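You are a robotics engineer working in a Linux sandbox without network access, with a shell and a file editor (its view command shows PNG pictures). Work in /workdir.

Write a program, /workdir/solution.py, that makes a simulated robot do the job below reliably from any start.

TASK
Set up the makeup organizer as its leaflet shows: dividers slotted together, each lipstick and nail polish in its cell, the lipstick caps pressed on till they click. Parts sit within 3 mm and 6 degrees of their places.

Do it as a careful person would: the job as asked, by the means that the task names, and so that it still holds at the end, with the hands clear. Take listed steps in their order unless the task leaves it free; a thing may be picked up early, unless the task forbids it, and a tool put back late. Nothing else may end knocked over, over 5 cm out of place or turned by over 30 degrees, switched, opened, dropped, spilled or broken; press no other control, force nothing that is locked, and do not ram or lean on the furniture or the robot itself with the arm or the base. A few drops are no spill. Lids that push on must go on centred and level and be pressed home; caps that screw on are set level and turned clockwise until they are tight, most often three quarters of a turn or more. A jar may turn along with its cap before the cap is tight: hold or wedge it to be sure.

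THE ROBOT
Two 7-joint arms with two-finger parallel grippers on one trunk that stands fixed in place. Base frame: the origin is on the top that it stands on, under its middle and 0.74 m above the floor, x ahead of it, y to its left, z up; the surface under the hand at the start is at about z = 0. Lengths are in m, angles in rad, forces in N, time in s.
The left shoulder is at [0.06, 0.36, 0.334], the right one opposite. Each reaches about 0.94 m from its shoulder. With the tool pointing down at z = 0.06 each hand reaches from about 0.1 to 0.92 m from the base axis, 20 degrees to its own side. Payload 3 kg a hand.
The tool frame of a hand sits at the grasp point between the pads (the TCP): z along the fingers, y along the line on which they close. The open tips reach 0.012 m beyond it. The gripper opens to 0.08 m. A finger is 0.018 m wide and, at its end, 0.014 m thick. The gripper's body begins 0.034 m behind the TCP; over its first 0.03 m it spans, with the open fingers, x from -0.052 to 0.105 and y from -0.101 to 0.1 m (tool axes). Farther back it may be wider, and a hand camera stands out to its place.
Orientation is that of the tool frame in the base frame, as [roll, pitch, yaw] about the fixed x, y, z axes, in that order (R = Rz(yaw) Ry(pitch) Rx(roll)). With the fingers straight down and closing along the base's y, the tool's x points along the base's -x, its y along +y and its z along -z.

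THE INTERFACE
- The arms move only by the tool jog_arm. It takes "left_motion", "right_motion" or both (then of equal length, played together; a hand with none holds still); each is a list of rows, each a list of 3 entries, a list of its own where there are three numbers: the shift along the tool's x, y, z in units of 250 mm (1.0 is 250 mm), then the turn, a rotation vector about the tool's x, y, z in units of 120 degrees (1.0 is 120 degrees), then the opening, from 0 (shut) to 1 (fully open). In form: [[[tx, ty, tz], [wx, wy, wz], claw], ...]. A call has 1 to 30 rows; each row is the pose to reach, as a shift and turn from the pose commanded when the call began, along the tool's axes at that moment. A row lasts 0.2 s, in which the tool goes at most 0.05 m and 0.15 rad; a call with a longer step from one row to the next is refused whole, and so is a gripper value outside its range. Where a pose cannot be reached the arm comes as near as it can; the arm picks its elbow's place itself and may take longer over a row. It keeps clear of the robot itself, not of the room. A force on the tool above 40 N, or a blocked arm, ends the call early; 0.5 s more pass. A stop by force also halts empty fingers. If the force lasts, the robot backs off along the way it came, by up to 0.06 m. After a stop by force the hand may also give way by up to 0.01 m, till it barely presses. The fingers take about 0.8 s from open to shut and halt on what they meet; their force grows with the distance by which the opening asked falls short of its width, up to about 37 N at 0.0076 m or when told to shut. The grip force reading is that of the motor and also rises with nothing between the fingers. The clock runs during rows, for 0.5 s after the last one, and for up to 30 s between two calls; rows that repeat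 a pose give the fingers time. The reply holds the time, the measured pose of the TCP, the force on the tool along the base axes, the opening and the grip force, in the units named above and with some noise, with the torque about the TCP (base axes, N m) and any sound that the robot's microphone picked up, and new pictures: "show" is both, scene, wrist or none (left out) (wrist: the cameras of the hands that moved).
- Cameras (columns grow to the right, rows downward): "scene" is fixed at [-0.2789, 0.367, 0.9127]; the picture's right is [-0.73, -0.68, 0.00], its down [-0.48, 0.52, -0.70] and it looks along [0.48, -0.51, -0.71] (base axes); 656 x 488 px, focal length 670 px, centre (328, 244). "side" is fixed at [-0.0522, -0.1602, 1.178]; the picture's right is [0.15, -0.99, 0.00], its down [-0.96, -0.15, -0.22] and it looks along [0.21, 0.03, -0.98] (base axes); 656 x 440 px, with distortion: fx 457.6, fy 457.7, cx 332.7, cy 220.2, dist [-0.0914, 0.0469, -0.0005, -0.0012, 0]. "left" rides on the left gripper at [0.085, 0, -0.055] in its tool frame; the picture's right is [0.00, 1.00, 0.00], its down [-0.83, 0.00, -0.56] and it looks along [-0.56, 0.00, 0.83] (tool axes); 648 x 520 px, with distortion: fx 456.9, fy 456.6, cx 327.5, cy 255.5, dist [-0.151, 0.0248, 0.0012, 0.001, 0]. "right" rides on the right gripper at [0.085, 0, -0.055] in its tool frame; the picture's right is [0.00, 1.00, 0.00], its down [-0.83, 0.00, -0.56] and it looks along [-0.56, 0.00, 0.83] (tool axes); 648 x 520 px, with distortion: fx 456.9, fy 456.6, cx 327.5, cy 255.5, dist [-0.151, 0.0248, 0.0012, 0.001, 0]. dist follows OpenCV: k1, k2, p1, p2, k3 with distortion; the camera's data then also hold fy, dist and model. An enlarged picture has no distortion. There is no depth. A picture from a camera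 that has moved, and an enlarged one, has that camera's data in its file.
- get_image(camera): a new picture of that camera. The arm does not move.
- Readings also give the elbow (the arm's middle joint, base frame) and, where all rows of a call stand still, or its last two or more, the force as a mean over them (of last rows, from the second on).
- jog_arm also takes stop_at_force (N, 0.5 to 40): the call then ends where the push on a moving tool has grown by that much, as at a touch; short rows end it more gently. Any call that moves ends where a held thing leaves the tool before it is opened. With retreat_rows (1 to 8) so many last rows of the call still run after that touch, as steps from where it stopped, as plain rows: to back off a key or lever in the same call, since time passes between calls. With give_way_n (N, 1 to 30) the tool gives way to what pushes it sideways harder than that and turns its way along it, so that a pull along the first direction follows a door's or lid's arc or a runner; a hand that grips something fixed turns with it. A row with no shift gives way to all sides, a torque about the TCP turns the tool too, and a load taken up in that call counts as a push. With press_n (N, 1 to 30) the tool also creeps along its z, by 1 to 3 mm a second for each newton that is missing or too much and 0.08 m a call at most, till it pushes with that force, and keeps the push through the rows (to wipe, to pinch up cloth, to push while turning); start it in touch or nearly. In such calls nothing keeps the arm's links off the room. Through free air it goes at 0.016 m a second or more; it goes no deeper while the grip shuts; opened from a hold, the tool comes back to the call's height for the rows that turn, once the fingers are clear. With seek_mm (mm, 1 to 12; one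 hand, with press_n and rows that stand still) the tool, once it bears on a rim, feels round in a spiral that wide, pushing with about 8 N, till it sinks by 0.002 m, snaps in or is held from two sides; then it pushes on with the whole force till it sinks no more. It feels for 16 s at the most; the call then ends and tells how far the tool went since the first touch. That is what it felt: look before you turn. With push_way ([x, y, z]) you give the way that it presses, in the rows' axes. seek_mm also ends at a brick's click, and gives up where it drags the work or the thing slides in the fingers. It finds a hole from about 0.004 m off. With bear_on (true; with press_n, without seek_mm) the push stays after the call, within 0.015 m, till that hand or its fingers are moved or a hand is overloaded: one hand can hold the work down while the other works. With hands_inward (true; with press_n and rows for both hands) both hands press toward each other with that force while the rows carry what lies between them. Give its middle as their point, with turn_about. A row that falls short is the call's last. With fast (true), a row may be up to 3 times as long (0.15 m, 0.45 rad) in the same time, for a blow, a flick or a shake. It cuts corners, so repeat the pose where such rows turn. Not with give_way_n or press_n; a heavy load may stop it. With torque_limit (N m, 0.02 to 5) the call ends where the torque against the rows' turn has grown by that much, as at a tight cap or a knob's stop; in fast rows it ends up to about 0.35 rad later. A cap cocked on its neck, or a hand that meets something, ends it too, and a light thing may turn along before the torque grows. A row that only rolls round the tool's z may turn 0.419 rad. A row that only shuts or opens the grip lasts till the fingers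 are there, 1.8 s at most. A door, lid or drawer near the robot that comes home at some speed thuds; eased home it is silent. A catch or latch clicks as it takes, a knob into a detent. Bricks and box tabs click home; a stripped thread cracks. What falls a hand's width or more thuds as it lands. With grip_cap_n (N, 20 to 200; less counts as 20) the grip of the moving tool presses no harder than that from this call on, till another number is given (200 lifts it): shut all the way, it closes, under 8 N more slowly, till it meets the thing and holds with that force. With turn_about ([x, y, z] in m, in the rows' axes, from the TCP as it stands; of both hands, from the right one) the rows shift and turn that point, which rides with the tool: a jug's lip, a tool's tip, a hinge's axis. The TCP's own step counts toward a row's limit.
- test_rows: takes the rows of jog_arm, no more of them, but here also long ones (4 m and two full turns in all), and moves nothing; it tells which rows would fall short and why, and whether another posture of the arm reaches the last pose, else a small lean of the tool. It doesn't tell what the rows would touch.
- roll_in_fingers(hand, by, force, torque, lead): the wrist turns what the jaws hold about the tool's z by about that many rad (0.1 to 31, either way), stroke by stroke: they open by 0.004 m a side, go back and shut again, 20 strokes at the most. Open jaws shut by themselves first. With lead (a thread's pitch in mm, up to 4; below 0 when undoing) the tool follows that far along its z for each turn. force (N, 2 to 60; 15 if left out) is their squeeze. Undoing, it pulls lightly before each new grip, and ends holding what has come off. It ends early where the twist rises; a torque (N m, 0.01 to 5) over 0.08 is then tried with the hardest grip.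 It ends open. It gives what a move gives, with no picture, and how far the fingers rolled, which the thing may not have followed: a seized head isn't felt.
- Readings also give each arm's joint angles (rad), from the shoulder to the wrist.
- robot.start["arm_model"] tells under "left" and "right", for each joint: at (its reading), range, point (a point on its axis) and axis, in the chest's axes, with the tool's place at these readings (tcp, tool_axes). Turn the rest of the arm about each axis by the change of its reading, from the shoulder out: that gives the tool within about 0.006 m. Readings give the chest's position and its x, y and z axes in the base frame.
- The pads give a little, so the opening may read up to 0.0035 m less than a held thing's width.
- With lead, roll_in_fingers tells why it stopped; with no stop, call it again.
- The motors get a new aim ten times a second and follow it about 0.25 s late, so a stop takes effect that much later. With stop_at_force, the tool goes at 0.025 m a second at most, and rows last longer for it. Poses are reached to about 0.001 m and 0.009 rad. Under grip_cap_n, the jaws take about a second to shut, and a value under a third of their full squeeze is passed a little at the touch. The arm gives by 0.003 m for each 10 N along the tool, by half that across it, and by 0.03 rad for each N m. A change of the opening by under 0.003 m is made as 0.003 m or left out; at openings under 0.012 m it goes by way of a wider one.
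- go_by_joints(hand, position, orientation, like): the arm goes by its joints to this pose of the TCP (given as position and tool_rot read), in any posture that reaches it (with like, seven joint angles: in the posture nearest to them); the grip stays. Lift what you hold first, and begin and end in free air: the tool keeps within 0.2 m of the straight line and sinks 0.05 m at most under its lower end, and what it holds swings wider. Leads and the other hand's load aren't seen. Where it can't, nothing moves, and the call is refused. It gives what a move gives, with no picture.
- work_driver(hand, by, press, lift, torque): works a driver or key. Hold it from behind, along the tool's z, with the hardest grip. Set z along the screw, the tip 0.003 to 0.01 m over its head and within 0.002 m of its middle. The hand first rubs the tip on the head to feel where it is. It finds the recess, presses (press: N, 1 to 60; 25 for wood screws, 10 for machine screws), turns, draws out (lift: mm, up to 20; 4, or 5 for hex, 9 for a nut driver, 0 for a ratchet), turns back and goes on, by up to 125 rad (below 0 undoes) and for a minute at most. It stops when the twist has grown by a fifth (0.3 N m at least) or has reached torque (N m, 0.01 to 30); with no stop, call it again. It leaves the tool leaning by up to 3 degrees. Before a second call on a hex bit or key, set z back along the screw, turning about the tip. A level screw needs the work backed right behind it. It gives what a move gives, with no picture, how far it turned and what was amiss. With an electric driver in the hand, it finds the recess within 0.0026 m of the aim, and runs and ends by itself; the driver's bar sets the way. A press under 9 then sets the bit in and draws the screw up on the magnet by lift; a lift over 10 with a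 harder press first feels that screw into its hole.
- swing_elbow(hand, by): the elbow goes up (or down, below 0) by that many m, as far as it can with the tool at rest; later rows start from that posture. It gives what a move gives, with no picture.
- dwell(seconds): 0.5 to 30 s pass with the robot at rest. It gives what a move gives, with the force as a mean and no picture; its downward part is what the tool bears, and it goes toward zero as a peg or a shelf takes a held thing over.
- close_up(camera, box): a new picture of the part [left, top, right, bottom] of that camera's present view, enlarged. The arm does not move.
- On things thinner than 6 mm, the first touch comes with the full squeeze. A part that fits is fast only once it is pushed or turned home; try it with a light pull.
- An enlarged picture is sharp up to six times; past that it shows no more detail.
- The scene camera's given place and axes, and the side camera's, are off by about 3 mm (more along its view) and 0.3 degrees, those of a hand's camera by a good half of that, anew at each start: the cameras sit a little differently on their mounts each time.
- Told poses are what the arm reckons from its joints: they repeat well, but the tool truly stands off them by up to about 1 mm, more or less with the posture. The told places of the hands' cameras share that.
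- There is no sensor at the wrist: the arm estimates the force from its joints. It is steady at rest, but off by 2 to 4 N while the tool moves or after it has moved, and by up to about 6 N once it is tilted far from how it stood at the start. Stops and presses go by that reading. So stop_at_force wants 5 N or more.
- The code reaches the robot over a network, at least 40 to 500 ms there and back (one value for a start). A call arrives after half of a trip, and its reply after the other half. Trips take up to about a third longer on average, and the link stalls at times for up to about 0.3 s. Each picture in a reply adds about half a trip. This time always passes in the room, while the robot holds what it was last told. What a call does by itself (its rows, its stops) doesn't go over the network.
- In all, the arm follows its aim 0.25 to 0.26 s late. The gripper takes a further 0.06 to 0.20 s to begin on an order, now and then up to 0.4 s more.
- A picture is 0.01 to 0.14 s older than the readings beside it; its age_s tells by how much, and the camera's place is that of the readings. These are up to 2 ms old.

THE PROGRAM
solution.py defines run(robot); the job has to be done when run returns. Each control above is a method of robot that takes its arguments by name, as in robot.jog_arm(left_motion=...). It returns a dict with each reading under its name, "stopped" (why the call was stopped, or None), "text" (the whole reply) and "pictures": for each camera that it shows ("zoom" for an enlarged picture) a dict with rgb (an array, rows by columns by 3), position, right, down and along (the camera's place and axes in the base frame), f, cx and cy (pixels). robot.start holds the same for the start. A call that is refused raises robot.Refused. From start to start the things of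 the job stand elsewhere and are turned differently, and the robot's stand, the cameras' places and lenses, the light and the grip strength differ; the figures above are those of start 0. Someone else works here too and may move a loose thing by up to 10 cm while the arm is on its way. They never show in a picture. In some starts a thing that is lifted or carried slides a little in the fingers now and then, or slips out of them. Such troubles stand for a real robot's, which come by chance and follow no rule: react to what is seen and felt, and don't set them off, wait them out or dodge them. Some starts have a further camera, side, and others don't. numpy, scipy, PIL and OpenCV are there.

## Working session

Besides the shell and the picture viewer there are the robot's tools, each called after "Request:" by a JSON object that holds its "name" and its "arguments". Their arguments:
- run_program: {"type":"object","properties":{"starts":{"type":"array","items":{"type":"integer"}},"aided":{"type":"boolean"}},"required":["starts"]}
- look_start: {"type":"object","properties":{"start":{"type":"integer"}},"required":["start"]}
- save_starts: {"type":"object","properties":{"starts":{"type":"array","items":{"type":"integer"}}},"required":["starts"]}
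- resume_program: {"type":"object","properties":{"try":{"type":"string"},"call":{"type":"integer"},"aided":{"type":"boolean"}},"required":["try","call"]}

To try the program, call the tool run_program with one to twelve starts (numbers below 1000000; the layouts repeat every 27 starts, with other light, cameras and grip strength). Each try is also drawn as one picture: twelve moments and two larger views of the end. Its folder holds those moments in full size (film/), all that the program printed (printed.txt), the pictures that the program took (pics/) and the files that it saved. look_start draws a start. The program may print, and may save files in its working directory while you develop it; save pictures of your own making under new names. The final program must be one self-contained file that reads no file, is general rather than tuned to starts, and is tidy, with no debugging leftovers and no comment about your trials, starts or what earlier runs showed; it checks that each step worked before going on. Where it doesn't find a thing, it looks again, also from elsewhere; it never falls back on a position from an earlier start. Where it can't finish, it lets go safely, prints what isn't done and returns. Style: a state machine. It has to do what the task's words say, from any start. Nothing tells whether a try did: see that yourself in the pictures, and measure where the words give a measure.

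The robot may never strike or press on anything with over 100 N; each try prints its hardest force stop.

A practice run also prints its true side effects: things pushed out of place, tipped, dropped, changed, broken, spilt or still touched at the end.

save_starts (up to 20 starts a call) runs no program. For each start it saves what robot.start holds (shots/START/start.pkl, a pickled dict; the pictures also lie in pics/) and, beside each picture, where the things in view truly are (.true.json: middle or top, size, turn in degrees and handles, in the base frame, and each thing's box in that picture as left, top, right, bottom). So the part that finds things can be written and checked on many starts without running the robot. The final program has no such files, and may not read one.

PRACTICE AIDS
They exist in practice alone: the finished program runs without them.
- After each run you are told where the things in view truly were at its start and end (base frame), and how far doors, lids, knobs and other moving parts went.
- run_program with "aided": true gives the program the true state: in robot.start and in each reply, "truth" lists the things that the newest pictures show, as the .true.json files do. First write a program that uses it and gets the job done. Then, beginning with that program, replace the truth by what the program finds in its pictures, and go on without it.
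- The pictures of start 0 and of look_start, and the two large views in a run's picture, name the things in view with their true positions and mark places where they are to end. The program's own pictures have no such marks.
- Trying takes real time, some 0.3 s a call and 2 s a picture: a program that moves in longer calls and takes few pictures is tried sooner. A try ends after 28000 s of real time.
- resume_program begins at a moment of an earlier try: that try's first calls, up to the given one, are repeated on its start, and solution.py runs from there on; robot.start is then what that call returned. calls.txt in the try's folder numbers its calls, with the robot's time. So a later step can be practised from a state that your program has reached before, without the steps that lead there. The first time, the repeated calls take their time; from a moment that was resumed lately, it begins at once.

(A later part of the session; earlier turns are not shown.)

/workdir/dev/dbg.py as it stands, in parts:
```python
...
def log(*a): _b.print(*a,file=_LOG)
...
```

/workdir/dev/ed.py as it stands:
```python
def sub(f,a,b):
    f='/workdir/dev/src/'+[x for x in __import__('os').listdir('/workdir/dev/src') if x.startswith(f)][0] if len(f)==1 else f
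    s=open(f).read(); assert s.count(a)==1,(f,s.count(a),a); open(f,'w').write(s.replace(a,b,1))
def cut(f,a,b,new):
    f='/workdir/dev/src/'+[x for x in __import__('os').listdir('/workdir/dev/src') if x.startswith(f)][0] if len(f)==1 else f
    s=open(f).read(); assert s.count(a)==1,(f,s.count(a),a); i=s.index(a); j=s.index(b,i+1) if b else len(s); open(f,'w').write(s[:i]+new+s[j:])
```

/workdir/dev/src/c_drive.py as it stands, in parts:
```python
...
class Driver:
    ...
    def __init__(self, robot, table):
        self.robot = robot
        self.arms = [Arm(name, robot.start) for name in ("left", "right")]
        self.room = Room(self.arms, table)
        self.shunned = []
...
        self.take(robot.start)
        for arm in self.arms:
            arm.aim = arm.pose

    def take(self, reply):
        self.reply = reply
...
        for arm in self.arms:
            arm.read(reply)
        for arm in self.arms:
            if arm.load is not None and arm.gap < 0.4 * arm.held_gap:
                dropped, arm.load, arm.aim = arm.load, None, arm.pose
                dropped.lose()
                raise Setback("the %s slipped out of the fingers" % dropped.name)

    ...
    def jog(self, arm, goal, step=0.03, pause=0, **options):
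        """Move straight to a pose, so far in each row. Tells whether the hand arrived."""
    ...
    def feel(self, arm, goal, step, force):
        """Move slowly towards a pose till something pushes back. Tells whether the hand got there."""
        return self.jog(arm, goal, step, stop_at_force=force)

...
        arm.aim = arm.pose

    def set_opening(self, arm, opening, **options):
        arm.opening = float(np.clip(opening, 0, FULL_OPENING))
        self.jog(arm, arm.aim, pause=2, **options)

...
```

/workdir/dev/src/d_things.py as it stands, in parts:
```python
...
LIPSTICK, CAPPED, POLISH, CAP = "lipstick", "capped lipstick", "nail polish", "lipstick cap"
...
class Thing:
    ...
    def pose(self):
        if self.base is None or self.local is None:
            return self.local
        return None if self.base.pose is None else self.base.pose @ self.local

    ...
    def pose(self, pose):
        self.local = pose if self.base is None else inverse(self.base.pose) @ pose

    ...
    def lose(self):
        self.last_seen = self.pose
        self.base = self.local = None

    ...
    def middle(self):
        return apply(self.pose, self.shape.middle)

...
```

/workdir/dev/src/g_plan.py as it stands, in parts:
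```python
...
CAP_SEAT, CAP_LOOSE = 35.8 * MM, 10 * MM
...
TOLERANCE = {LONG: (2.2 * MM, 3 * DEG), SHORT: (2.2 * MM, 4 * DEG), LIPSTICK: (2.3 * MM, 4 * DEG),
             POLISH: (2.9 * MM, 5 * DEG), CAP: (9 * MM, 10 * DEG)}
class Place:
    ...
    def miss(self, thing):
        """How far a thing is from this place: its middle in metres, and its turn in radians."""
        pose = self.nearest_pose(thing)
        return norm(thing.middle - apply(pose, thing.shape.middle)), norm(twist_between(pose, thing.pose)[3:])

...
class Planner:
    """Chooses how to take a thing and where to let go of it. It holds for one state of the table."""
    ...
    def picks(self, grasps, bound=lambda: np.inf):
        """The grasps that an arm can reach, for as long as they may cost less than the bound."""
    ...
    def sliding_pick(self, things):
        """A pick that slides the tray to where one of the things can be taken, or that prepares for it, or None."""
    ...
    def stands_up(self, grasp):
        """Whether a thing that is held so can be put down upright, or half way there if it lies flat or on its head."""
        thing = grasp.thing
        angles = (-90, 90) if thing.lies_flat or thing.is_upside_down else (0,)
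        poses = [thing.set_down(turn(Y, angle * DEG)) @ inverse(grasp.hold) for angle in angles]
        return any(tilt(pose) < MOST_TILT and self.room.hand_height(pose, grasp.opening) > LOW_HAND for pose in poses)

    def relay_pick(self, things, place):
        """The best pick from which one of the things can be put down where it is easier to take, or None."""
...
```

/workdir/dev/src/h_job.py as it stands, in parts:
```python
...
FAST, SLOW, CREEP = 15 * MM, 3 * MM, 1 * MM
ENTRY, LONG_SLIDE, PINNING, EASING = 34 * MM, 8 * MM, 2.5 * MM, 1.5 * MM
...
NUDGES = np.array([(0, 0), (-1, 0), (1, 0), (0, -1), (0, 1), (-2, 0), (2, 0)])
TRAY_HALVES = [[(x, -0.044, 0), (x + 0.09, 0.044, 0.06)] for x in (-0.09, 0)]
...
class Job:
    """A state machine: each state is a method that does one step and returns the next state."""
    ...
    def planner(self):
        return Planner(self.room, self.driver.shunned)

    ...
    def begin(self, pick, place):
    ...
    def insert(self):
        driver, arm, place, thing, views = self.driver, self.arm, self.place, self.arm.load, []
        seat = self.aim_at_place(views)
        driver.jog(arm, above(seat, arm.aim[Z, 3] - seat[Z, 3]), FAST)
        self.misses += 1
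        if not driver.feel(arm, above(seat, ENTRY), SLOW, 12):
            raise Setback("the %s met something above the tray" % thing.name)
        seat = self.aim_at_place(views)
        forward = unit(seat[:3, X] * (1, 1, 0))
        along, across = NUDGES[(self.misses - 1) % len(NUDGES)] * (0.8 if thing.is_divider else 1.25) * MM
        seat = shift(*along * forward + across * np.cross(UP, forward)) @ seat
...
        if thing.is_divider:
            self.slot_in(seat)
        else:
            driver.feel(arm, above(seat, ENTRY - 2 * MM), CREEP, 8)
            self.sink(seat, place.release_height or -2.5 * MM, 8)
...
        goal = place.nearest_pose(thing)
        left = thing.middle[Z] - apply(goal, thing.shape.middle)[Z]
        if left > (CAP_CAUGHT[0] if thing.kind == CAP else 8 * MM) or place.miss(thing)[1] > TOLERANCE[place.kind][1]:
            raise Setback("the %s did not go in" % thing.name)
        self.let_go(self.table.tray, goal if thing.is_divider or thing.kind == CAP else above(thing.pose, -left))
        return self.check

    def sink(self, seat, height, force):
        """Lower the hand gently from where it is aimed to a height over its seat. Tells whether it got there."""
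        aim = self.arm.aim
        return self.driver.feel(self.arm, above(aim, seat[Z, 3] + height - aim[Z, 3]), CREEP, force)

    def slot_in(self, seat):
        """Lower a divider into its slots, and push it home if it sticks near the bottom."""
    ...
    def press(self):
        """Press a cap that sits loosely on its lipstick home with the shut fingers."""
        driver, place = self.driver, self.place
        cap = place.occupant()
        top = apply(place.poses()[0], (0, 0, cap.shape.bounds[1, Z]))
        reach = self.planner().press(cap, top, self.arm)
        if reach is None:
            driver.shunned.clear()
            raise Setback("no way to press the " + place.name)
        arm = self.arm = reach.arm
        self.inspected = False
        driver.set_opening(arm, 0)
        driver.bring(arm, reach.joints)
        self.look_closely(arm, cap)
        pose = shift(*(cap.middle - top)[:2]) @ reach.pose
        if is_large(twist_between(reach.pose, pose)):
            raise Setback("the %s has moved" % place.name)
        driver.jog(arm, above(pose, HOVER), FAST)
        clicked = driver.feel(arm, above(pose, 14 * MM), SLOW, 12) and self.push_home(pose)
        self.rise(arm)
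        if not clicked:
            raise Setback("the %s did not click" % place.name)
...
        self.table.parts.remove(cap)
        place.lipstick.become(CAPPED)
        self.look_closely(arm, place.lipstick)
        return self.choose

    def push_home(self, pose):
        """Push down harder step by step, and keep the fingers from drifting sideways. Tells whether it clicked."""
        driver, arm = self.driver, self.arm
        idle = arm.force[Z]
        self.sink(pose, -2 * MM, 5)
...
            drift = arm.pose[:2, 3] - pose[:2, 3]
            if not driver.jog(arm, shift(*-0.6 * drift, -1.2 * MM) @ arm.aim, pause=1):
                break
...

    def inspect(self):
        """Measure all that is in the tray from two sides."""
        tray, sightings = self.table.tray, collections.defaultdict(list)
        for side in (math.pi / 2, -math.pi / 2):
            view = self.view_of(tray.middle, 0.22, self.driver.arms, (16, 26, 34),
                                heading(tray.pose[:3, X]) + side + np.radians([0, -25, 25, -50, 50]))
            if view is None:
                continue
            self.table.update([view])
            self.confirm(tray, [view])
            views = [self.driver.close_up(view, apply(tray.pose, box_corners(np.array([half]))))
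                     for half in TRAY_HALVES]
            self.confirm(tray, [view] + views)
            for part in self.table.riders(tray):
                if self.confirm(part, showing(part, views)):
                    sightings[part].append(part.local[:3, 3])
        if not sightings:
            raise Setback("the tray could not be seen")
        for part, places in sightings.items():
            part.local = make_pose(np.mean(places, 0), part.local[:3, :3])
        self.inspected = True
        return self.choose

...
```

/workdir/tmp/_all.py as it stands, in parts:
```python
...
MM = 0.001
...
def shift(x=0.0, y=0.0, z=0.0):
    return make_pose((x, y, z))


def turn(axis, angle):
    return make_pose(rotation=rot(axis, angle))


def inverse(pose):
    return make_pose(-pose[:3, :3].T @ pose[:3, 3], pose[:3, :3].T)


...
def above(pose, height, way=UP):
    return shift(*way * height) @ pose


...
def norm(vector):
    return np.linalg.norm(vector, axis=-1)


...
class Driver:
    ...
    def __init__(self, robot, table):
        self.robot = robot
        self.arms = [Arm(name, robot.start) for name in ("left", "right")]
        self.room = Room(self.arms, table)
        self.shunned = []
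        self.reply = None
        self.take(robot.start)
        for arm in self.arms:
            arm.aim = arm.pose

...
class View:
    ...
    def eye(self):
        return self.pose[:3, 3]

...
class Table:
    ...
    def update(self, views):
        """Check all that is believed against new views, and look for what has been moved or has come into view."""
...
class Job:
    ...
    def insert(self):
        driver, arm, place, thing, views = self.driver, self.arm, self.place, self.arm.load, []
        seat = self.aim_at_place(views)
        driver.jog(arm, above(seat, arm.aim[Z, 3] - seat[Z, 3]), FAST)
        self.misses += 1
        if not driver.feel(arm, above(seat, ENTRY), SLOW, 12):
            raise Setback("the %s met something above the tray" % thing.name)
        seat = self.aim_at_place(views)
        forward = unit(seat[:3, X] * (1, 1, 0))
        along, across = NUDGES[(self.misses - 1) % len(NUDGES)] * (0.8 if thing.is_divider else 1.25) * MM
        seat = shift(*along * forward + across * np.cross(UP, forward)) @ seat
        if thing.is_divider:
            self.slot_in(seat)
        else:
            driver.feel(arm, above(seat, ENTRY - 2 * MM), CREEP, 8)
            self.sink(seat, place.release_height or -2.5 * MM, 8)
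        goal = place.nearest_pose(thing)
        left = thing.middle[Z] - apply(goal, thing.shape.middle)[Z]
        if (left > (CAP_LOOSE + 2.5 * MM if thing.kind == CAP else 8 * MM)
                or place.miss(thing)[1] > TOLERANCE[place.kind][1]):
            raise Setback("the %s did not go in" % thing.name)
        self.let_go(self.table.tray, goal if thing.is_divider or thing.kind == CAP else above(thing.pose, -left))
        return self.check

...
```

```bash
cd /workdir/runs; d=$(ls -d 042*); grep -h "SEEK\|TEXT\|SLIP\|>>" $d/log.txt | cut -c1-420
```

```text
      held lipstick cap s=0.89 [2.2 0.0 -0.9](0.16 -3.78 0.04) vs truth [-0.0 -0.8 0.5] tilt 4/3 SLIP
TEXT ['the left tool went since the first touch: [0.0005, -0.0017, -0.018]', 'stopped in row 2 (left hand): it sank and bears again, or is held from two sides; the commanded pose is now the measured one']
SEEK (1.8, 0) left 19.8 -> 1.3 moved [0.5 -1.4 -18.5] t 6.6
      held lipstick cap s=0.82 [0.5 -0.0 1.5](0.04 -0.01 0.00) vs truth [-0.2 0.4 -0.6] tilt 0/4 SLIP
TEXT ['the left tool went since the first touch: [-0.0004, -0.0002, -0.0166]', 'stopped in row 2 (left hand): it sank and bears again, or is held from two sides; the commanded pose is now the measured one']
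SEEK (0, 1.8) left 19.3 -> 1.8 moved [-0.5 -0.8 -17.5] t 5.5
TEXT ['the left tool went since the first touch: [-0.0002, -0.0001, -0.0164]', 'stopped in row 2 (left hand): it sank and bears again, or is held from two sides; the commanded pose is now the measured one']
SEEK (-1.8, 0) left 17.8 -> 1.4 moved [-1.0 0.2 -16.4] t 4.9
TEXT ['the left tool went since the first touch: [-0.0016, -0.0013, -0.0002]']
SEEK (0, -1.8) left 20.2 -> 20.1 moved [-1.5 -1.6 -0.1] t 17.1
TEXT ['the left tool went since the first touch: [-0.0004, -0.0005, -0.0134]', 'stopped in row 2 (left hand): it sank and bears again, or is held from two sides; the commanded pose is now the measured one']
SEEK (1.5, 1.5) left 19.2 -> 5.7 moved [0.1 0.1 -13.5] t 4.7
      held lipstick cap s=0.87 [-1.8 0.1 1.0](-0.15 -0.04 -0.10) vs truth [-0.9 0.1 1.1] tilt 0/1 SLIP
TEXT ['the left tool went since the first touch: [0.0001, -0.0016, -0.0045]']
SEEK (-1.5, 1.5) left 18.3 -> 1.1 moved [-0.1 -1.2 -17.2] t 19.1
TEXT ['the left tool went since the first touch: [0.0005, -0.001, -0.001]']
SEEK (-1.5, -1.5) left 21.0 -> 19.8 moved [1.0 -0.6 -1.2] t 17.0
TEXT ['the left tool went since the first touch: [-0.0015, 0.0007, -0.0178]', 'stopped in row 2 (left hand): it sank and bears again, or is held from two sides; the commanded pose is now the measured one']
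SEEK (1.5, -1.5) left 19.8 -> 1.6 moved [-1.6 0.3 -18.2] t 6.5
>> END stopped by dev hook
>> END t=1211 real=1223 setbacks=0
```

```bash
cd /workdir/dev; export OMP_NUM_THREADS=1; grep -h "snap" ../runs/041_*/log.txt ../runs/042*/log.txt | sed 's/.*head pan[^|]*//' | cut -c1-90 | sort | uniq -c | sort -rn | head -5; grep -n "def lose" -A8 src/d_things.py; cat > /tmp/e.py <<'E'
from ed import *
sub('c','''        self.reply = None
''','''        self.reply, self.clicked = None, False
''')
sub('c','''        self.reply = reply
''','''        self.reply = reply
        self.clicked |= "snap" in reply.get("text", "")
''')
sub('c','''    def set_opening(self''','''    def seek(self, arm):
        """Bear down on a rim and feel round for the way in."""
        self.jog(arm, arm.aim, pause=1, press_n=6, seek_mm=3, push_way=(-arm.aim[Z, :3]).tolist())
        arm.aim = arm.pose

    def set_opening(self''')
sub('h','''        if thing.is_divider:
            self.slot_in(seat)
        else:
            driver.feel(arm, above(seat, ENTRY - 2 * MM), CREEP, 8)
            self.sink(seat, place.release_height or -2.5 * MM, 8)
''','''        driver.clicked = False
        if thing.is_divider:
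            self.slot_in(seat)
        else:
            driver.feel(arm, above(seat, ENTRY - 2 * MM), CREEP, 8)
            self.sink(seat, place.release_height or -2.5 * MM, 8)
        if thing.kind == CAP and CAP_CAUGHT[0] < arm.pose[Z, 3] - seat[Z, 3] < CAP_CAUGHT[1]:
            driver.seek(arm)
''')
sub('h','''(left > (CAP_LOOSE + 2.5 * MM if thing.kind == CAP else 8 * MM)
                or place.miss(thing)[1] > TOLERANCE[place.kind][1]):''','''left > (CAP_CAUGHT[0] if thing.kind == CAP else 8 * MM) or place.miss(thing)[1] > TOLERANCE[place.kind][1]:''')
sub('h','''NUDGES = np''','''# How high over its seat a cap stops when it catches on the lipstick's sleeve.
CAP_CAUGHT = (CAP_LOOSE + 2.5 * MM, 23 * MM)
NUDGES = np''')
cut('h','''        clicked = False
        while arm.aim''','''    def inspect''','''        while arm.aim[Z, 3] > pose[Z, 3] - 14 * MM and arm.force[Z] - idle < (10 if driver.clicked else 31):
            drift = arm.pose[:2, 3] - pose[:2, 3]
            if not driver.jog(arm, shift(*-0.6 * drift, -1.2 * MM) @ arm.aim, pause=1):
                break
        return driver.clicked

''')
sub('h','''        self.table.parts.remove(cap)
''','''        driver.clicked = False
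        self.table.parts.remove(cap)
''')
E
./py /tmp/e.py; awk 'length>120' src/*.py
cat > exp18.py <<'E'

LIMIT=16; STAGE={'n':0}; _fetch=Job.fetch; _hs=Planner.helpful_steps
def fetch(s,things,place):
    T=s.table
    if STAGE['n']==0: STAGE.update(n=1,trunk=norm(T.tray.middle[:2]-(0.155,-0.125))<0.01,cap=None)
    if STAGE['trunk'] and STAGE['n']==1:
        step=np.r_[np.array((0.083,-0.153))-T.tray.middle[:2],0]
        if norm(step)>0.008 and s.picks[T.tray]<3:
            Planner.helpful_steps=lambda *a:[step]; pick=s.planner().sliding_pick(things); Planner.helpful_steps=_hs
            log('STAGED',pick and pick.step)
            if pick: return s.begin(pick,None)
        STAGE['n']=2; T.tray_shift*=0; s.picks.clear()
        for a in s.driver.arms: a.calibrated=False; a.mount_error=np.eye(4)
        return s.choose
    if not STAGE['trunk'] and STAGE['n']==1 and place and place.kind==CAP:
        for cap in things:
            was=cap.pose; m=shift(*cap.shape.middle); cap.pose=was@m@turn(Y,math.pi)@inverse(m)
            P=s.planner(); pick=P.relay_pick([cap],None)
            if pick and P.stands_up(pick.grasp):
                STAGE.update(n=2,cap=cap); log('STAGED flip'); return s.begin(pick,None)
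            cap.pose=was
    if STAGE['cap']:
        log('STAGED up',STAGE['cap'].pose[2,2]); STAGE['cap'].lose(); STAGE['cap']=None; return s.choose
    return _fetch(s,things,place)
Job.fetch=fetch
E
./build.sh src/*.py dbg.py exp18.py
```

```text
      8 | heard: snap
      1     #813 1364.1 jog r p[195.3 111.8 92.4] F[-0.4, -0.7, 18.2] gap 0.0/19 heard: snap
      1     #739 1691.7 jog l p[330.4 -257.3 92.6] F[-1.1, 0.3, 17.4] gap 0.0/34 heard: snap
      1     #728 1215.6 jog r p[234.2 119.1 92.6] F[-1.1, 0.0, 13.6] gap 0.0/19 heard: snap
      1     #696 1241.1 jog l p[237.3 22.4 92.6] F[-0.2, 1.8, 18.4] gap 0.0/23 heard: snap
194:    def lose(self):
195-        self.last_seen = self.pose
196-        self.base = self.local = None
197-
198-    @property
199-    def middle(self):
200-        return apply(self.pose, self.shape.middle)
201-
202-    @property
```

Request:
{"name": "run_program", "arguments": {"starts": [241,268,231,234,235,238], "aided": true}}

```text
start 241: the program ran to its end; ended at 587 s after 387 calls; force stops 0; side effects: none; picture: runs/043_start241/film.png
truly, at the start (base frame, m): makeup organizer middle [0.155, -0.125, 0.017], turned 116.0 degrees; long divider middle [0.492, 0.249, 0.022], turned -85.0 degrees; short divider middle [0.452, 0.246, 0.022], turned -85.0 degrees; short divider middle [0.412, 0.243, 0.022], turned -85.0 degrees; short divider middle [0.372, 0.239, 0.022], turned -85.0 degrees; red lipstick middle [0.465, -0.146, 0.033], turned 121.0 degrees; red nail polish middle [0.373, -0.043, 0.036], turned 6.0 degrees; pink lipstick middle [0.311, -0.052, 0.033], turned -36.0 degrees; pink nail polish middle [0.386, -0.112, 0.036], turned -118.0 degrees; orange lipstick middle [0.452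, -0.227, 0.033], turned 58.0 degrees; orange nail polish middle [0.303, -0.19, 0.036], turned 106.0 degrees; purple lipstick middle [0.453, -0.042, 0.033], turned 86.0 degrees; purple nail polish middle [0.367, -0.404, 0.036], turned 30.0 degrees; lipstick cap middle [0.191, 0.057, 0.012], turned -36.0 degrees; lipstick cap middle [0.531, -0.371, 0.012], turned 123.0 degrees; lipstick cap middle [0.173, -0.302, 0.012], turned -31.0 degrees
truly, at the end (base frame, m): makeup organizer middle [0.083, -0.154, 0.017], turned 115.0 degrees; long divider middle [0.087, -0.152, 0.024], turned 115.0 degrees; short divider middle [0.083, -0.154, 0.024], turned -155.0 degrees; short divider middle [0.325, 0.099, 0.014], turned 135.0 degrees; short divider middle [0.372, 0.239, 0.022], turned -85.0 degrees; red lipstick middle [0.465, -0.146, 0.033], turned 121.0 degrees; red nail polish middle [0.373, -0.043, 0.036], turned 6.0 degrees; pink lipstick middle [0.311, -0.052, 0.033], turned -36.0 degrees; pink nail polish middle [0.386, -0.112, 0.036], turned -118.0 degrees; orange lipstick middle [0.452, -0.227, 0.033], turned 58.0 degrees; orange nail polish middle [0.303, -0.19, 0.036], turned 106.0 degrees; purple lipstick middle [0.453, -0.042, 0.033], turned 86.0 degrees; purple nail polish middle [0.367, -0.404, 0.036], turned 30.0 degrees; lipstick cap middle [0.191, 0.057, 0.012], turned -36.0 degrees; lipstick cap middle [0.531, -0.371, 0.012], turned 123.0 degrees; lipstick cap middle [0.173, -0.302, 0.012], turned -31.0 degrees
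setback: the short divider met something above the tray
setback: the short divider met something above the tray
setback: the short divider met something above the tray
setback: the short divider met something above the tray
setback: the short divider met something above the tray
setback: the short divider met something above the tray
setback: the short divider met something above the tray
setback: the short divider met something above the tray
setback: the short divider met something above the tray
setback: the short divider met something above the tray
setback: the short divider met something above the tray
setback: the short divider met something above the tray
setback: the short divider met something above the tray
not done: short divider
not done: short divider
not done: red lipstick
not done: pink lipstick
not done: orange lipstick
not done: purple lipstick
not done: cap of the red lipstick
not done: cap of the pink lipstick
not done: cap of the orange lipstick
not done: cap of the purple lipstick
not done: red nail polish
not done: pink nail polish
not done: orange nail polish
not done: purple nail polish
END t=586 real=558 setbacks=13

start 268: the program ran to its end; ended at 1834 s after 930 calls; force stops 0; side effects: none; picture: runs/043_start268/film.png
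truly, at the start (base frame, m): makeup organizer middle [0.155, -0.125, 0.017], turned 116.0 degrees; long divider middle [0.492, 0.249, 0.022], turned -85.0 degrees; short divider middle [0.452, 0.246, 0.022], turned -85.0 degrees; short divider middle [0.412, 0.243, 0.022], turned -85.0 degrees; short divider middle [0.372, 0.239, 0.022], turned -85.0 degrees; red lipstick middle [0.465, -0.146, 0.033], turned 121.0 degrees; red nail polish middle [0.373, -0.043, 0.036], turned 6.0 degrees; pink lipstick middle [0.311, -0.052, 0.033], turned -36.0 degrees; pink nail polish middle [0.386, -0.112, 0.036], turned -118.0 degrees; orange lipstick middle [0.452, -0.227, 0.033], turned 58.0 degrees; orange nail polish middle [0.303, -0.19, 0.036], turned 106.0 degrees; purple lipstick middle [0.453, -0.042, 0.033], turned 86.0 degrees; purple nail polish middle [0.367, -0.404, 0.036], turned 30.0 degrees; lipstick cap middle [0.191, 0.057, 0.012], turned -36.0 degrees; lipstick cap middle [0.531, -0.371, 0.012], turned 123.0 degrees; lipstick cap middle [0.173, -0.302, 0.012], turned -31.0 degrees
truly, at the end (base frame, m): makeup organizer middle [0.122, -0.177, 0.017], turned 115.0 degrees; long divider middle [0.125, -0.175, 0.024], turned 115.0 degrees; short divider middle [0.122, -0.177, 0.024], turned -155.0 degrees; short divider middle [0.139, -0.213, 0.024], turned -155.0 degrees; short divider middle [0.104, -0.14, 0.024], turned -155.0 degrees; red lipstick middle [0.167, -0.222, 0.043], turned 42.0 degrees; red nail polish middle [0.134, -0.238, 0.046], turned 24.0 degrees; pink lipstick middle [0.148, -0.185, 0.043], turned 109.0 degrees; pink nail polish middle [0.116, -0.201, 0.046], turned -66.0 degrees; orange lipstick middle [0.131, -0.15, 0.043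], turned -6.0 degrees; orange nail polish middle [0.099, -0.165, 0.046], turned 115.0 degrees; purple lipstick middle [0.113, -0.114, 0.043], turned 97.0 degrees; purple nail polish middle [0.082, -0.13, 0.046], turned -65.0 degrees; lipstick cap middle [0.167, -0.222, 0.063], turned -4.0 degrees; lipstick cap middle [0.131, -0.15, 0.063], turned 100.0 degrees; lipstick cap middle [0.148, -0.185, 0.063], turned 83.0 degrees
setback: things near the lipstick cap have moved
END t=1834 real=1664 setbacks=1

start 231: the program ran to its end; ended at 2244 s after 1127 calls; force stops 0; side effects: none; picture: runs/043_start231/film.png
truly, at the start (base frame, m): makeup organizer middle [0.369, -0.114, 0.017], turned -92.0 degrees; long divider middle [0.353, 0.094, 0.022], turned -73.0 degrees; short divider middle [0.315, 0.082, 0.022], turned -73.0 degrees; short divider middle [0.277, 0.071, 0.022], turned -73.0 degrees; short divider middle [0.238, 0.059, 0.022], turned -73.0 degrees; red lipstick middle [0.249, -0.055, 0.033], turned -15.0 degrees; red nail polish middle [0.351, -0.339, 0.036], turned -85.0 degrees; pink lipstick middle [0.256, -0.103, 0.033], turned -43.0 degrees; pink nail polish middle [0.192, -0.35, 0.036], turned 11.0 degrees; orange lipstick middle [0.285, -0.479, 0.033], turned -125.0 degrees; orange nail polish middle [0.614, -0.295, 0.036], turned 112.0 degrees; purple lipstick middle [0.191, -0.141, 0.033], turned -55.0 degrees; purple nail polish middle [0.288, -0.334, 0.036], turned -37.0 degrees; lipstick cap middle [0.263, -0.228, 0.012], turned 24.0 degrees; lipstick cap middle [0.467, -0.113, 0.012], turned -141.0 degrees; lipstick cap middle [0.115, -0.237, 0.012], turned -140.0 degrees
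truly, at the end (base frame, m): makeup organizer middle [0.346, -0.206, 0.017], turned -94.0 degrees; long divider middle [0.342, -0.205, 0.024], turned -94.0 degrees; short divider middle [0.346, -0.206, 0.024], turned -5.0 degrees; short divider middle [0.349, -0.166, 0.024], turned -4.0 degrees; short divider middle [0.343, -0.245, 0.024], turned -4.0 degrees; red lipstick middle [0.33, -0.145, 0.043], turned -48.0 degrees; red nail polish middle [0.366, -0.147, 0.046], turned -93.0 degrees; pink lipstick middle [0.328, -0.185, 0.043], turned 163.0 degrees; pink nail polish middle [0.363, -0.189, 0.046], turned 175.0 degrees; orange lipstick middle [0.324, -0.225, 0.043], turned -54.0 degrees; orange nail polish middle [0.361, -0.227, 0.046], turned 176.0 degrees; purple lipstick middle [0.321, -0.264, 0.043], turned 15.0 degrees; purple nail polish middle [0.358, -0.267, 0.046], turned -94.0 degrees; lipstick cap middle [0.321, -0.264, 0.063], turned 129.0 degrees; lipstick cap middle [0.324, -0.225, 0.063], turned 70.0 degrees; lipstick cap middle [0.328, -0.185, 0.063], turned 80.0 degrees
setback: the views of the tray disagree
setback: the place of the long divider has moved
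setback: the short divider did not go in
setback: the short divider is not where it was
setback: the short divider did not go in
setback: the red nail polish slipped out of the fingers
END t=2244 real=2057 setbacks=6

start 234: the program ran to its end; ended at 1591 s after 913 calls; force stops 0; side effects: none; picture: runs/043_start234/film.png
truly, at the start (base frame, m): makeup organizer middle [0.257, 0.102, 0.017], turned -171.0 degrees; long divider middle [0.424, 0.265, 0.022], turned -72.0 degrees; short divider middle [0.386, 0.253, 0.022], turned -72.0 degrees; short divider middle [0.348, 0.24, 0.022], turned -72.0 degrees; short divider middle [0.31, 0.228, 0.022], turned -72.0 degrees; red lipstick middle [0.43, -0.353, 0.033], turned -14.0 degrees; red nail polish middle [0.212, -0.428, 0.036], turned -174.0 degrees; pink lipstick middle [0.298, -0.319, 0.033], turned -138.0 degrees; pink nail polish middle [0.325, -0.182, 0.036], turned -18.0 degrees; orange lipstick middle [0.327, -0.078, 0.033], turned 103.0 degrees; orange nail polish middle [0.397, 0.079, 0.036], turned -160.0 degrees; purple lipstick middle [0.421, -0.245, 0.033], turned -41.0 degrees; purple nail polish middle [0.57, -0.316, 0.036], turned -64.0 degrees; lipstick cap middle [0.304, -0.011, 0.012], turned 162.0 degrees; lipstick cap middle [0.36, -0.314, 0.012], turned 110.0 degrees; lipstick cap middle [0.449, -0.074, 0.012], turned 37.0 degrees
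truly, at the end (base frame, m): makeup organizer middle [0.256, 0.102, 0.017], turned -170.0 degrees; long divider middle [0.256, 0.106, 0.024], turned -171.0 degrees; short divider middle [0.257, 0.102, 0.024], turned -80.0 degrees; short divider middle [0.296, 0.109, 0.024], turned -80.0 degrees; short divider middle [0.217, 0.096, 0.024], turned -81.0 degrees; red lipstick middle [0.312, 0.132, 0.043], turned -139.0 degrees; red nail polish middle [0.318, 0.096, 0.046], turned 99.0 degrees; pink lipstick middle [0.273, 0.125, 0.043], turned -158.0 degrees; pink nail polish middle [0.279, 0.089, 0.046], turned 9.0 degrees; orange lipstick middle [0.233, 0.119, 0.043], turned 82.0 degrees; orange nail polish middle [0.24, 0.084, 0.046], turned -80.0 degrees; purple lipstick middle [0.193, 0.112, 0.043], turned -46.0 degrees; purple nail polish middle [0.201, 0.076, 0.046], turned 10.0 degrees; lipstick cap middle [0.233, 0.119, 0.063], turned -4.0 degrees; lipstick cap middle [0.273, 0.125, 0.063], turned -81.0 degrees; lipstick cap middle [0.193, 0.112, 0.063], turned -8.0 degrees
END t=1591 real=1460 setbacks=0

start 235: the program ran to its end; ended at 1816 s after 1012 calls; force stops 0; side effects: none; picture: runs/043_start235/film.png
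truly, at the start (base frame, m): makeup organizer middle [0.276, -0.025, 0.017], turned 147.0 degrees; long divider middle [0.454, 0.131, 0.022], turned -94.0 degrees; short divider middle [0.414, 0.134, 0.022], turned -94.0 degrees; short divider middle [0.374, 0.137, 0.022], turned -94.0 degrees; short divider middle [0.334, 0.14, 0.022], turned -94.0 degrees; red lipstick middle [0.364, -0.281, 0.033], turned -5.0 degrees; red nail polish middle [0.354, -0.159, 0.036], turned -165.0 degrees; pink lipstick middle [0.195, -0.16, 0.033], turned 134.0 degrees; pink nail polish middle [0.568, -0.397, 0.036], turned -96.0 degrees; orange lipstick middle [0.324, -0.498, 0.033], turned -112.0 degrees; orange nail polish middle [0.417, -0.301, 0.036], turned 168.0 degrees; purple lipstick middle [0.193, -0.377, 0.033], turned 67.0 degrees; purple nail polish middle [0.257, -0.155, 0.036], turned -163.0 degrees; lipstick cap middle [0.188, -0.464, 0.012], turned 137.0 degrees; lipstick cap middle [0.413, -0.078, 0.012], turned -88.0 degrees; lipstick cap middle [0.453, -0.007, 0.012], turned 55.0 degrees
truly, at the end (base frame, m): makeup organizer middle [0.277, -0.025, 0.017], turned 147.0 degrees; long divider middle [0.279, -0.022, 0.024], turned 147.0 degrees; short divider middle [0.278, -0.025, 0.024], turned -123.0 degrees; short divider middle [0.311, -0.047, 0.024], turned -123.0 degrees; short divider middle [0.244, -0.004, 0.024], turned -123.0 degrees; red lipstick middle [0.339, -0.04, 0.043], turned 22.0 degrees; red nail polish middle [0.32, -0.071, 0.046], turned 147.0 degrees; pink lipstick middle [0.305, -0.019, 0.043], turned -34.0 degrees; pink nail polish middle [0.285, -0.05, 0.046], turned -122.0 degrees; orange lipstick middle [0.271, 0.003,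 0.043], turned 34.0 degrees; orange nail polish middle [0.251, -0.027, 0.046], turned 147.0 degrees; purple lipstick middle [0.237, 0.024, 0.043], turned 140.0 degrees; purple nail polish middle [0.218, -0.006, 0.046], turned -123.0 degrees; lipstick cap middle [0.271, 0.003, 0.063], turned -17.0 degrees; lipstick cap middle [0.305, -0.019, 0.063], turned 12.0 degrees; lipstick cap middle [0.237, 0.024, 0.063], turned -13.0 degrees
setback: the lipstick cap did not go in
END t=1816 real=1765 setbacks=1

start 238: the program ran to its end; ended at 1493 s after 853 calls; force stops 0; side effects: none; picture: runs/043_start238/film.png
truly, at the start (base frame, m): makeup organizer middle [0.386, 0.005, 0.017], turned 11.0 degrees; long divider middle [0.423, 0.255, 0.022], turned -104.0 degrees; short divider middle [0.384, 0.265, 0.022], turned -104.0 degrees; short divider middle [0.345, 0.274, 0.022], turned -104.0 degrees; short divider middle [0.307, 0.284, 0.022], turned -104.0 degrees; red lipstick middle [0.104, -0.23, 0.033], turned 145.0 degrees; red nail polish middle [0.35, 0.165, 0.036], turned -56.0 degrees; pink lipstick middle [0.44, -0.214, 0.033], turned -89.0 degrees; pink nail polish middle [0.319, -0.329, 0.036], turned -102.0 degrees; orange lipstick middle [0.154, -0.252, 0.033], turned -90.0 degrees; orange nail polish middle [0.203, -0.17, 0.036], turned -13.0 degrees; purple lipstick middle [0.294, -0.107, 0.033], turned -9.0 degrees; purple nail polish middle [0.402, -0.381, 0.036], turned -85.0 degrees; lipstick cap middle [0.333, -0.492, 0.012], turned -20.0 degrees; lipstick cap middle [0.53, -0.4, 0.012], turned 78.0 degrees; lipstick cap middle [0.367, -0.101, 0.012], turned -81.0 degrees
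truly, at the end (base frame, m): makeup organizer middle [0.386, 0.005, 0.017], turned 11.0 degrees; long divider middle [0.387, 0.001, 0.024], turned 10.0 degrees; short divider middle [0.386, 0.004, 0.024], turned 100.0 degrees; short divider middle [0.347, -0.002, 0.024], turned 101.0 degrees; short divider middle [0.426, 0.012, 0.024], turned 101.0 degrees; red lipstick middle [0.332, -0.026, 0.043], turned 5.0 degrees; red nail polish middle [0.325, 0.009, 0.046], turned 10.0 degrees; pink lipstick middle [0.37, -0.019, 0.043], turned 42.0 degrees; pink nail polish middle [0.364, 0.017, 0.046], turned -169.0 degrees; orange lipstick middle [0.411, -0.012, 0.043], turned -139.0 degrees; orange nail polish middle [0.402, 0.024, 0.046], turned 12.0 degrees; purple lipstick middle [0.45, -0.003, 0.043], turned 47.0 degrees; purple nail polish middle [0.442, 0.031, 0.046], turned 11.0 degrees; lipstick cap middle [0.332, -0.026, 0.063], turned 47.0 degrees; lipstick cap middle [0.45, -0.003, 0.063], turned -20.0 degrees; lipstick cap middle [0.411, -0.012, 0.063], turned -20.0 degrees
END t=1493 real=1346 setbacks=0
```

```bash
cd /workdir/dev; ls; ./sm 043; wc -l src/*.py
```

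```text
allt.pkl
base0.py
build.sh
cal.pkl
cal2.pkl
cases.py
col.pkl
col.py
dbg.py
dims.py
ed.py
ends.py
exp1.py
exp10.py
exp11.py
exp12.py
exp13.py
exp14.py
exp15.py
exp16.py
exp17.py
exp18.py
exp2.py
exp3.py
exp4.py
exp5.py
exp6.py
exp7.py
exp8.py
exp9.py
expc.py
kin0.py
km.py
lg
lib.py
load.py
meas.py
mkheld.py
mont.py
off.py
py
resume.py
show.py
sm
src
src_old
stats.py
t1.py
t10.py
t11.py
t12.py
t13.py
t14.py
t15.py
t16.py
t17.py
t18.py
t19.py
t2.py
t20.py
t21.py
t22.py
t23.py
t24.py
t25.py
t26.py
t27.py
t28.py
t3.py
t30.py
t31.py
t32.py
t33.py
t34.py
t35.py
t36.py
t37.py
t38.py
t4.py
t40.py
t41.py
t42.py
t5.py
t50.py
t51.py
t52.py
t6.py
t60.py
t61.py
t62.py
t7.py
t8.py
t9.py
zm.py
== 043_start231 LOST tray|FOUND tray [346.9 -206.3 17.9] up [-0.003 -0.002  1.   ]  [0.9 -0.3 0.9] 0/0|!!views of the tray disagree; #93 long L0|slip(-1.2,8.7,20.28)|!!place of the long has moved|slip(-1.0,2.0,3.40); #154 long L0|slip(-2.5,-0.8,1.96); #189 short L0|!; #237 short L0|slip(0.4,1.0,-3.00); #271 short R0|SD293 short R0|LOST short|!!short is not where it was|SEARCH #301 [559s]; #329 short L34|SD352 short L56; #361 short L52|!; #410 red lip L0; #441 pink lip L0; #472 orange lip R25; #508 purple lip L0; #561 cap L34|SD587 cap L56|LOST cap|SEARCH #596 [1153s]; #610 cap R52; #664 cap L39|SD684 cap L51; #693 cap R46; #750 cap L12|SD767 cap L12; #776 cap L38|slip(1.4,1.3,-0.29); #830 cap L46|REF|SD852 cap L46; #861 cap L38; #916 red pol L12|LOST red pol|!!red pol slipped out of the fingers|SEARCH #930 [1865s]; #950 red pol L0; #986 pink pol L34; #1024 orange pol R12; #1062 purple pol L12|slip(1.4,3.1,-0.26)|END t=2244 real=2057 setbacks=6
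== 043_start234 ; #74 long R0; #116 short R0; #151 short R0; #185 short R0; #220 red lip R0; #252 pink lip L25; #290 orange lip R0; #323 purple lip R12; #383 cap R34|SD402 cap R56|LOST cap|SEARCH #411 [708s]; #436 cap R38; #491 cap L39|SD515 cap L51; #524 cap R46; #583 cap L12|SD604 cap L12; #613 cap L38; #668 cap L0|SD689 cap L0; #698 cap L46; #753 red pol R60|slip(-3.1,1.0,0.31); #787 pink pol L12; #824 orange pol R0|slip(0.4,3.4,0.11); #859 purple pol R0|END t=1591 real=1460 setbacks=0
== 043_start235 ; #74 long L0; #109 short L0; #142 short L0; #175 short R0; #214 red lip L0; #251 pink lip L0; #283 orange lip R25; #318 purple lip R60; #375 cap R52|SD395 cap R38|LOST cap|SEARCH #404 [680s]; #420 cap R39|SD444 cap R51; #453 cap R38; #506 cap L0|SD529 cap L0; #538 cap R38; #593 cap R46|SD613 cap R46; #622 cap R38!|SD658 cap R38; #685 orange lip L0; #719 cap R46; #772 cap L25|SD794 cap L25; #803 cap R38; #857 red pol L0; #893 pink pol R0; #929 orange pol L0; #967 purple pol L0|END t=1816 real=1765 setbacks=1
== 043_start238 ; #70 long R0|slip(0.6,-0.8,0.31); #117 short R0; #156 short R0; #191 short R0|slip(0.5,0.4,-2.44); #227 red lip L34; #265 pink lip L0; #297 orange lip L39; #334 purple lip L0; #388 cap R34|SD411 cap R56|LOST cap|SEARCH #420 [735s]; #441 cap R46; #494 cap L38; #548 cap L46; #598 cap L39|SD617 cap L51; #626 cap R46|slip(-2.2,0.7,0.60); #680 red pol R0; #710 pink pol L12; #748 orange pol L0; #779 purple pol R12|slip(-3.9,16.1,-0.25)|SD798 purple pol R12; #807 purple pol R12|END t=1493 real=1346 setbacks=0
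== 043_start241 ; #79 tray L0|REF|miss|REF|miss|REF|miss; #164 long L0; #201 short L0; #237 short L25|slip(-0.7,-0.0,-0.22)|!!short met something above the tray x7|slip(2.4,1.1,-3.28)|SD306 short L22|slip(0.1,2.4,-3.49); #315 short L25|!!short met something above the tray x6|SD375 short L25|not done: short x2|not done: red lip|not done: pink lip|not done: orange lip|not done: purple lip|not done: cap of the red lip|not done: cap of the pink lip|not done: cap of the orange lip|not done: cap of the purple lip|not done: red pol|not done: pink pol|not done: orange pol|not done: purple pol|END t=586 real=558 setbacks=13
== 043_start268 ; #78 tray L0|REF|miss|REF|miss|REF|miss; #162 long L0; #199 short L0; #235 short L34; #274 tray L0; #294 short L12; #331 red lip L12; #363 pink lip L12; #394 orange lip L0; #426 purple lip L12|slip(-0.8,3.0,-0.05); #489 cap L38; #538 cap R52; #596 cap R25|SD618 cap R25; #627 cap R46; #679 cap R46|!!things near the cap have moved; #694 cap L46|SD718 cap L46; #727 cap L38; #778 red pol L25; #810 pink pol L12; #841 orange pol L0; #874 purple pol L12|slip(-2.2,4.6,-0.93)|END t=1834 real=1664 setbacks=1
   107 src/a_geom.py
   383 src/b_arm.py
   135 src/c_drive.py
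   299 src/d_things.py
   381 src/e_see.py
   332 src/f_find.py
   438 src/g_plan.py
   562 src/h_job.py
  2637 total
```

```bash
cd /workdir/dev; cat lg sm; ls /workdir /workdir/*/ | head -150
```

```text
#!/usr/bin/env python3
# lg RUN a b [regex]: log lines between calls a and b
import sys,re
run,a,b=sys.argv[1],int(sys.argv[2]),int(sys.argv[3]); rx=sys.argv[4] if len(sys.argv)>4 else '.'
n=0
for l in open('/workdir/runs/%s/log.txt'%run):
    m=re.search(r'#(\d+)',l)
    if m: n=int(m.group(1))
    if a<=n<=b and re.search(rx,l) and not l.rstrip().endswith('picture'): print(('' if m else '%d '%n)+l.strip().replace('lipstick cap','cap').replace(' vs truth',' vs').replace(" head pan","#H").split("#H")[0][:170])
#!/usr/bin/env python3
# sm RUN [width]: one-line story of a run (exact name) or of all runs with that prefix
import sys,glob,os,re
a=sys.argv[1].rstrip('/'); W=int(sys.argv[2]) if len(sys.argv)>2 else 2500
ds=['/workdir/runs/'+a] if os.path.isdir('/workdir/runs/'+a) else sorted(glob.glob('/workdir/runs/'+a+'*'))
for d in ds:
    out=[]
    for l in open(d+'/log.txt'):
        l=l.strip()
        if not re.search(r'^APPROACH|^SET_DOWN|^SEARCH|>>|LOST|FOUND|SLIP|missed|REFUSED',l): continue
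        if 'REFUSED' in l: l='REF'
        elif 'missed' in l: l='miss'
        elif 'SLIP' in l:
            m=re.search(r'\[(\S+) \S+ (\S+)\]\(\S+ (\S+) ',l); l='slip(%s,%s,%s)'%m.groups()
        for x,y in ((r'^APPROACH #(\d+) \S+ ',r'; #\1 '),('>> inserted .* left ','in '),('>> setback: (the )?','!!'),('>> ',''),(' tilt ',' '),(' vs truth',''),('lipstick cap','cap'),('lipstick','lip'),('nail polish','pol'),(r'!!.* did not go in','!'),(r'SET_DOWN #(\d+) \S+',r'SD\1'),(' divider',''),(r'pressed (-?\d*\.\d)\d* True',r'pr\1'),(' right ',' R'),(' left ',' L')): l=re.sub(x,y,l)
        if out and out[-1][0]==l: out[-1][1]+=1
        else: out.append([l,1])
    print('==',os.path.basename(d),'|'.join(l+(' x%d'%n if n>1 else '') for l,n in out).replace('|;',';').replace('|!|','!|')[:W])
/workdir:
__pycache__
dev
pics
runs
shots
solution.py
start0
tmp

/workdir/__pycache__/:
solution.cpython-313.pyc

/workdir/dev/:
allt.pkl
base0.py
build.sh
cal.pkl
cal2.pkl
cases.py
col.pkl
col.py
dbg.py
dims.py
ed.py
ends.py
exp1.py
exp10.py
exp11.py
exp12.py
exp13.py
exp14.py
exp15.py
exp16.py
exp17.py
exp18.py
exp2.py
exp3.py
exp4.py
exp5.py
exp6.py
exp7.py
exp8.py
exp9.py
expc.py
kin0.py
km.py
lg
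lib.py
load.py
meas.py
mkheld.py
mont.py
off.py
py
resume.py
show.py
sm
src
src_old
stats.py
t1.py
t10.py
t11.py
t12.py
t13.py
t14.py
t15.py
t16.py
t17.py
t18.py
t19.py
t2.py
t20.py
t21.py
t22.py
t23.py
t24.py
t25.py
t26.py
t27.py
t28.py
t3.py
t30.py
t31.py
t32.py
t33.py
t34.py
t35.py
t36.py
t37.py
t38.py
t4.py
t40.py
t41.py
t42.py
t5.py
t50.py
t51.py
t52.py
t6.py
t60.py
t61.py
t62.py
t7.py
t8.py
t9.py
zm.py

/workdir/pics/:

/workdir/runs/:
003_start0
004_start3
005_start1
006_start1
006_start17
006_start6
006_start8
007_start1
008_start12
008_start2
008_start20
008_start24
008_start25
008_start6
009_start2
010_start2
011_start2
012_start2
013_start2
013_start4
014_start4
014_start5
014_start6
014_start7
014_start8
014_start9
015_start10
015_start11
015_start4
015_start5
015_start6
015_start7
015_start8
015_start9
016_start9
017_start9
018_start1
018_start10
```

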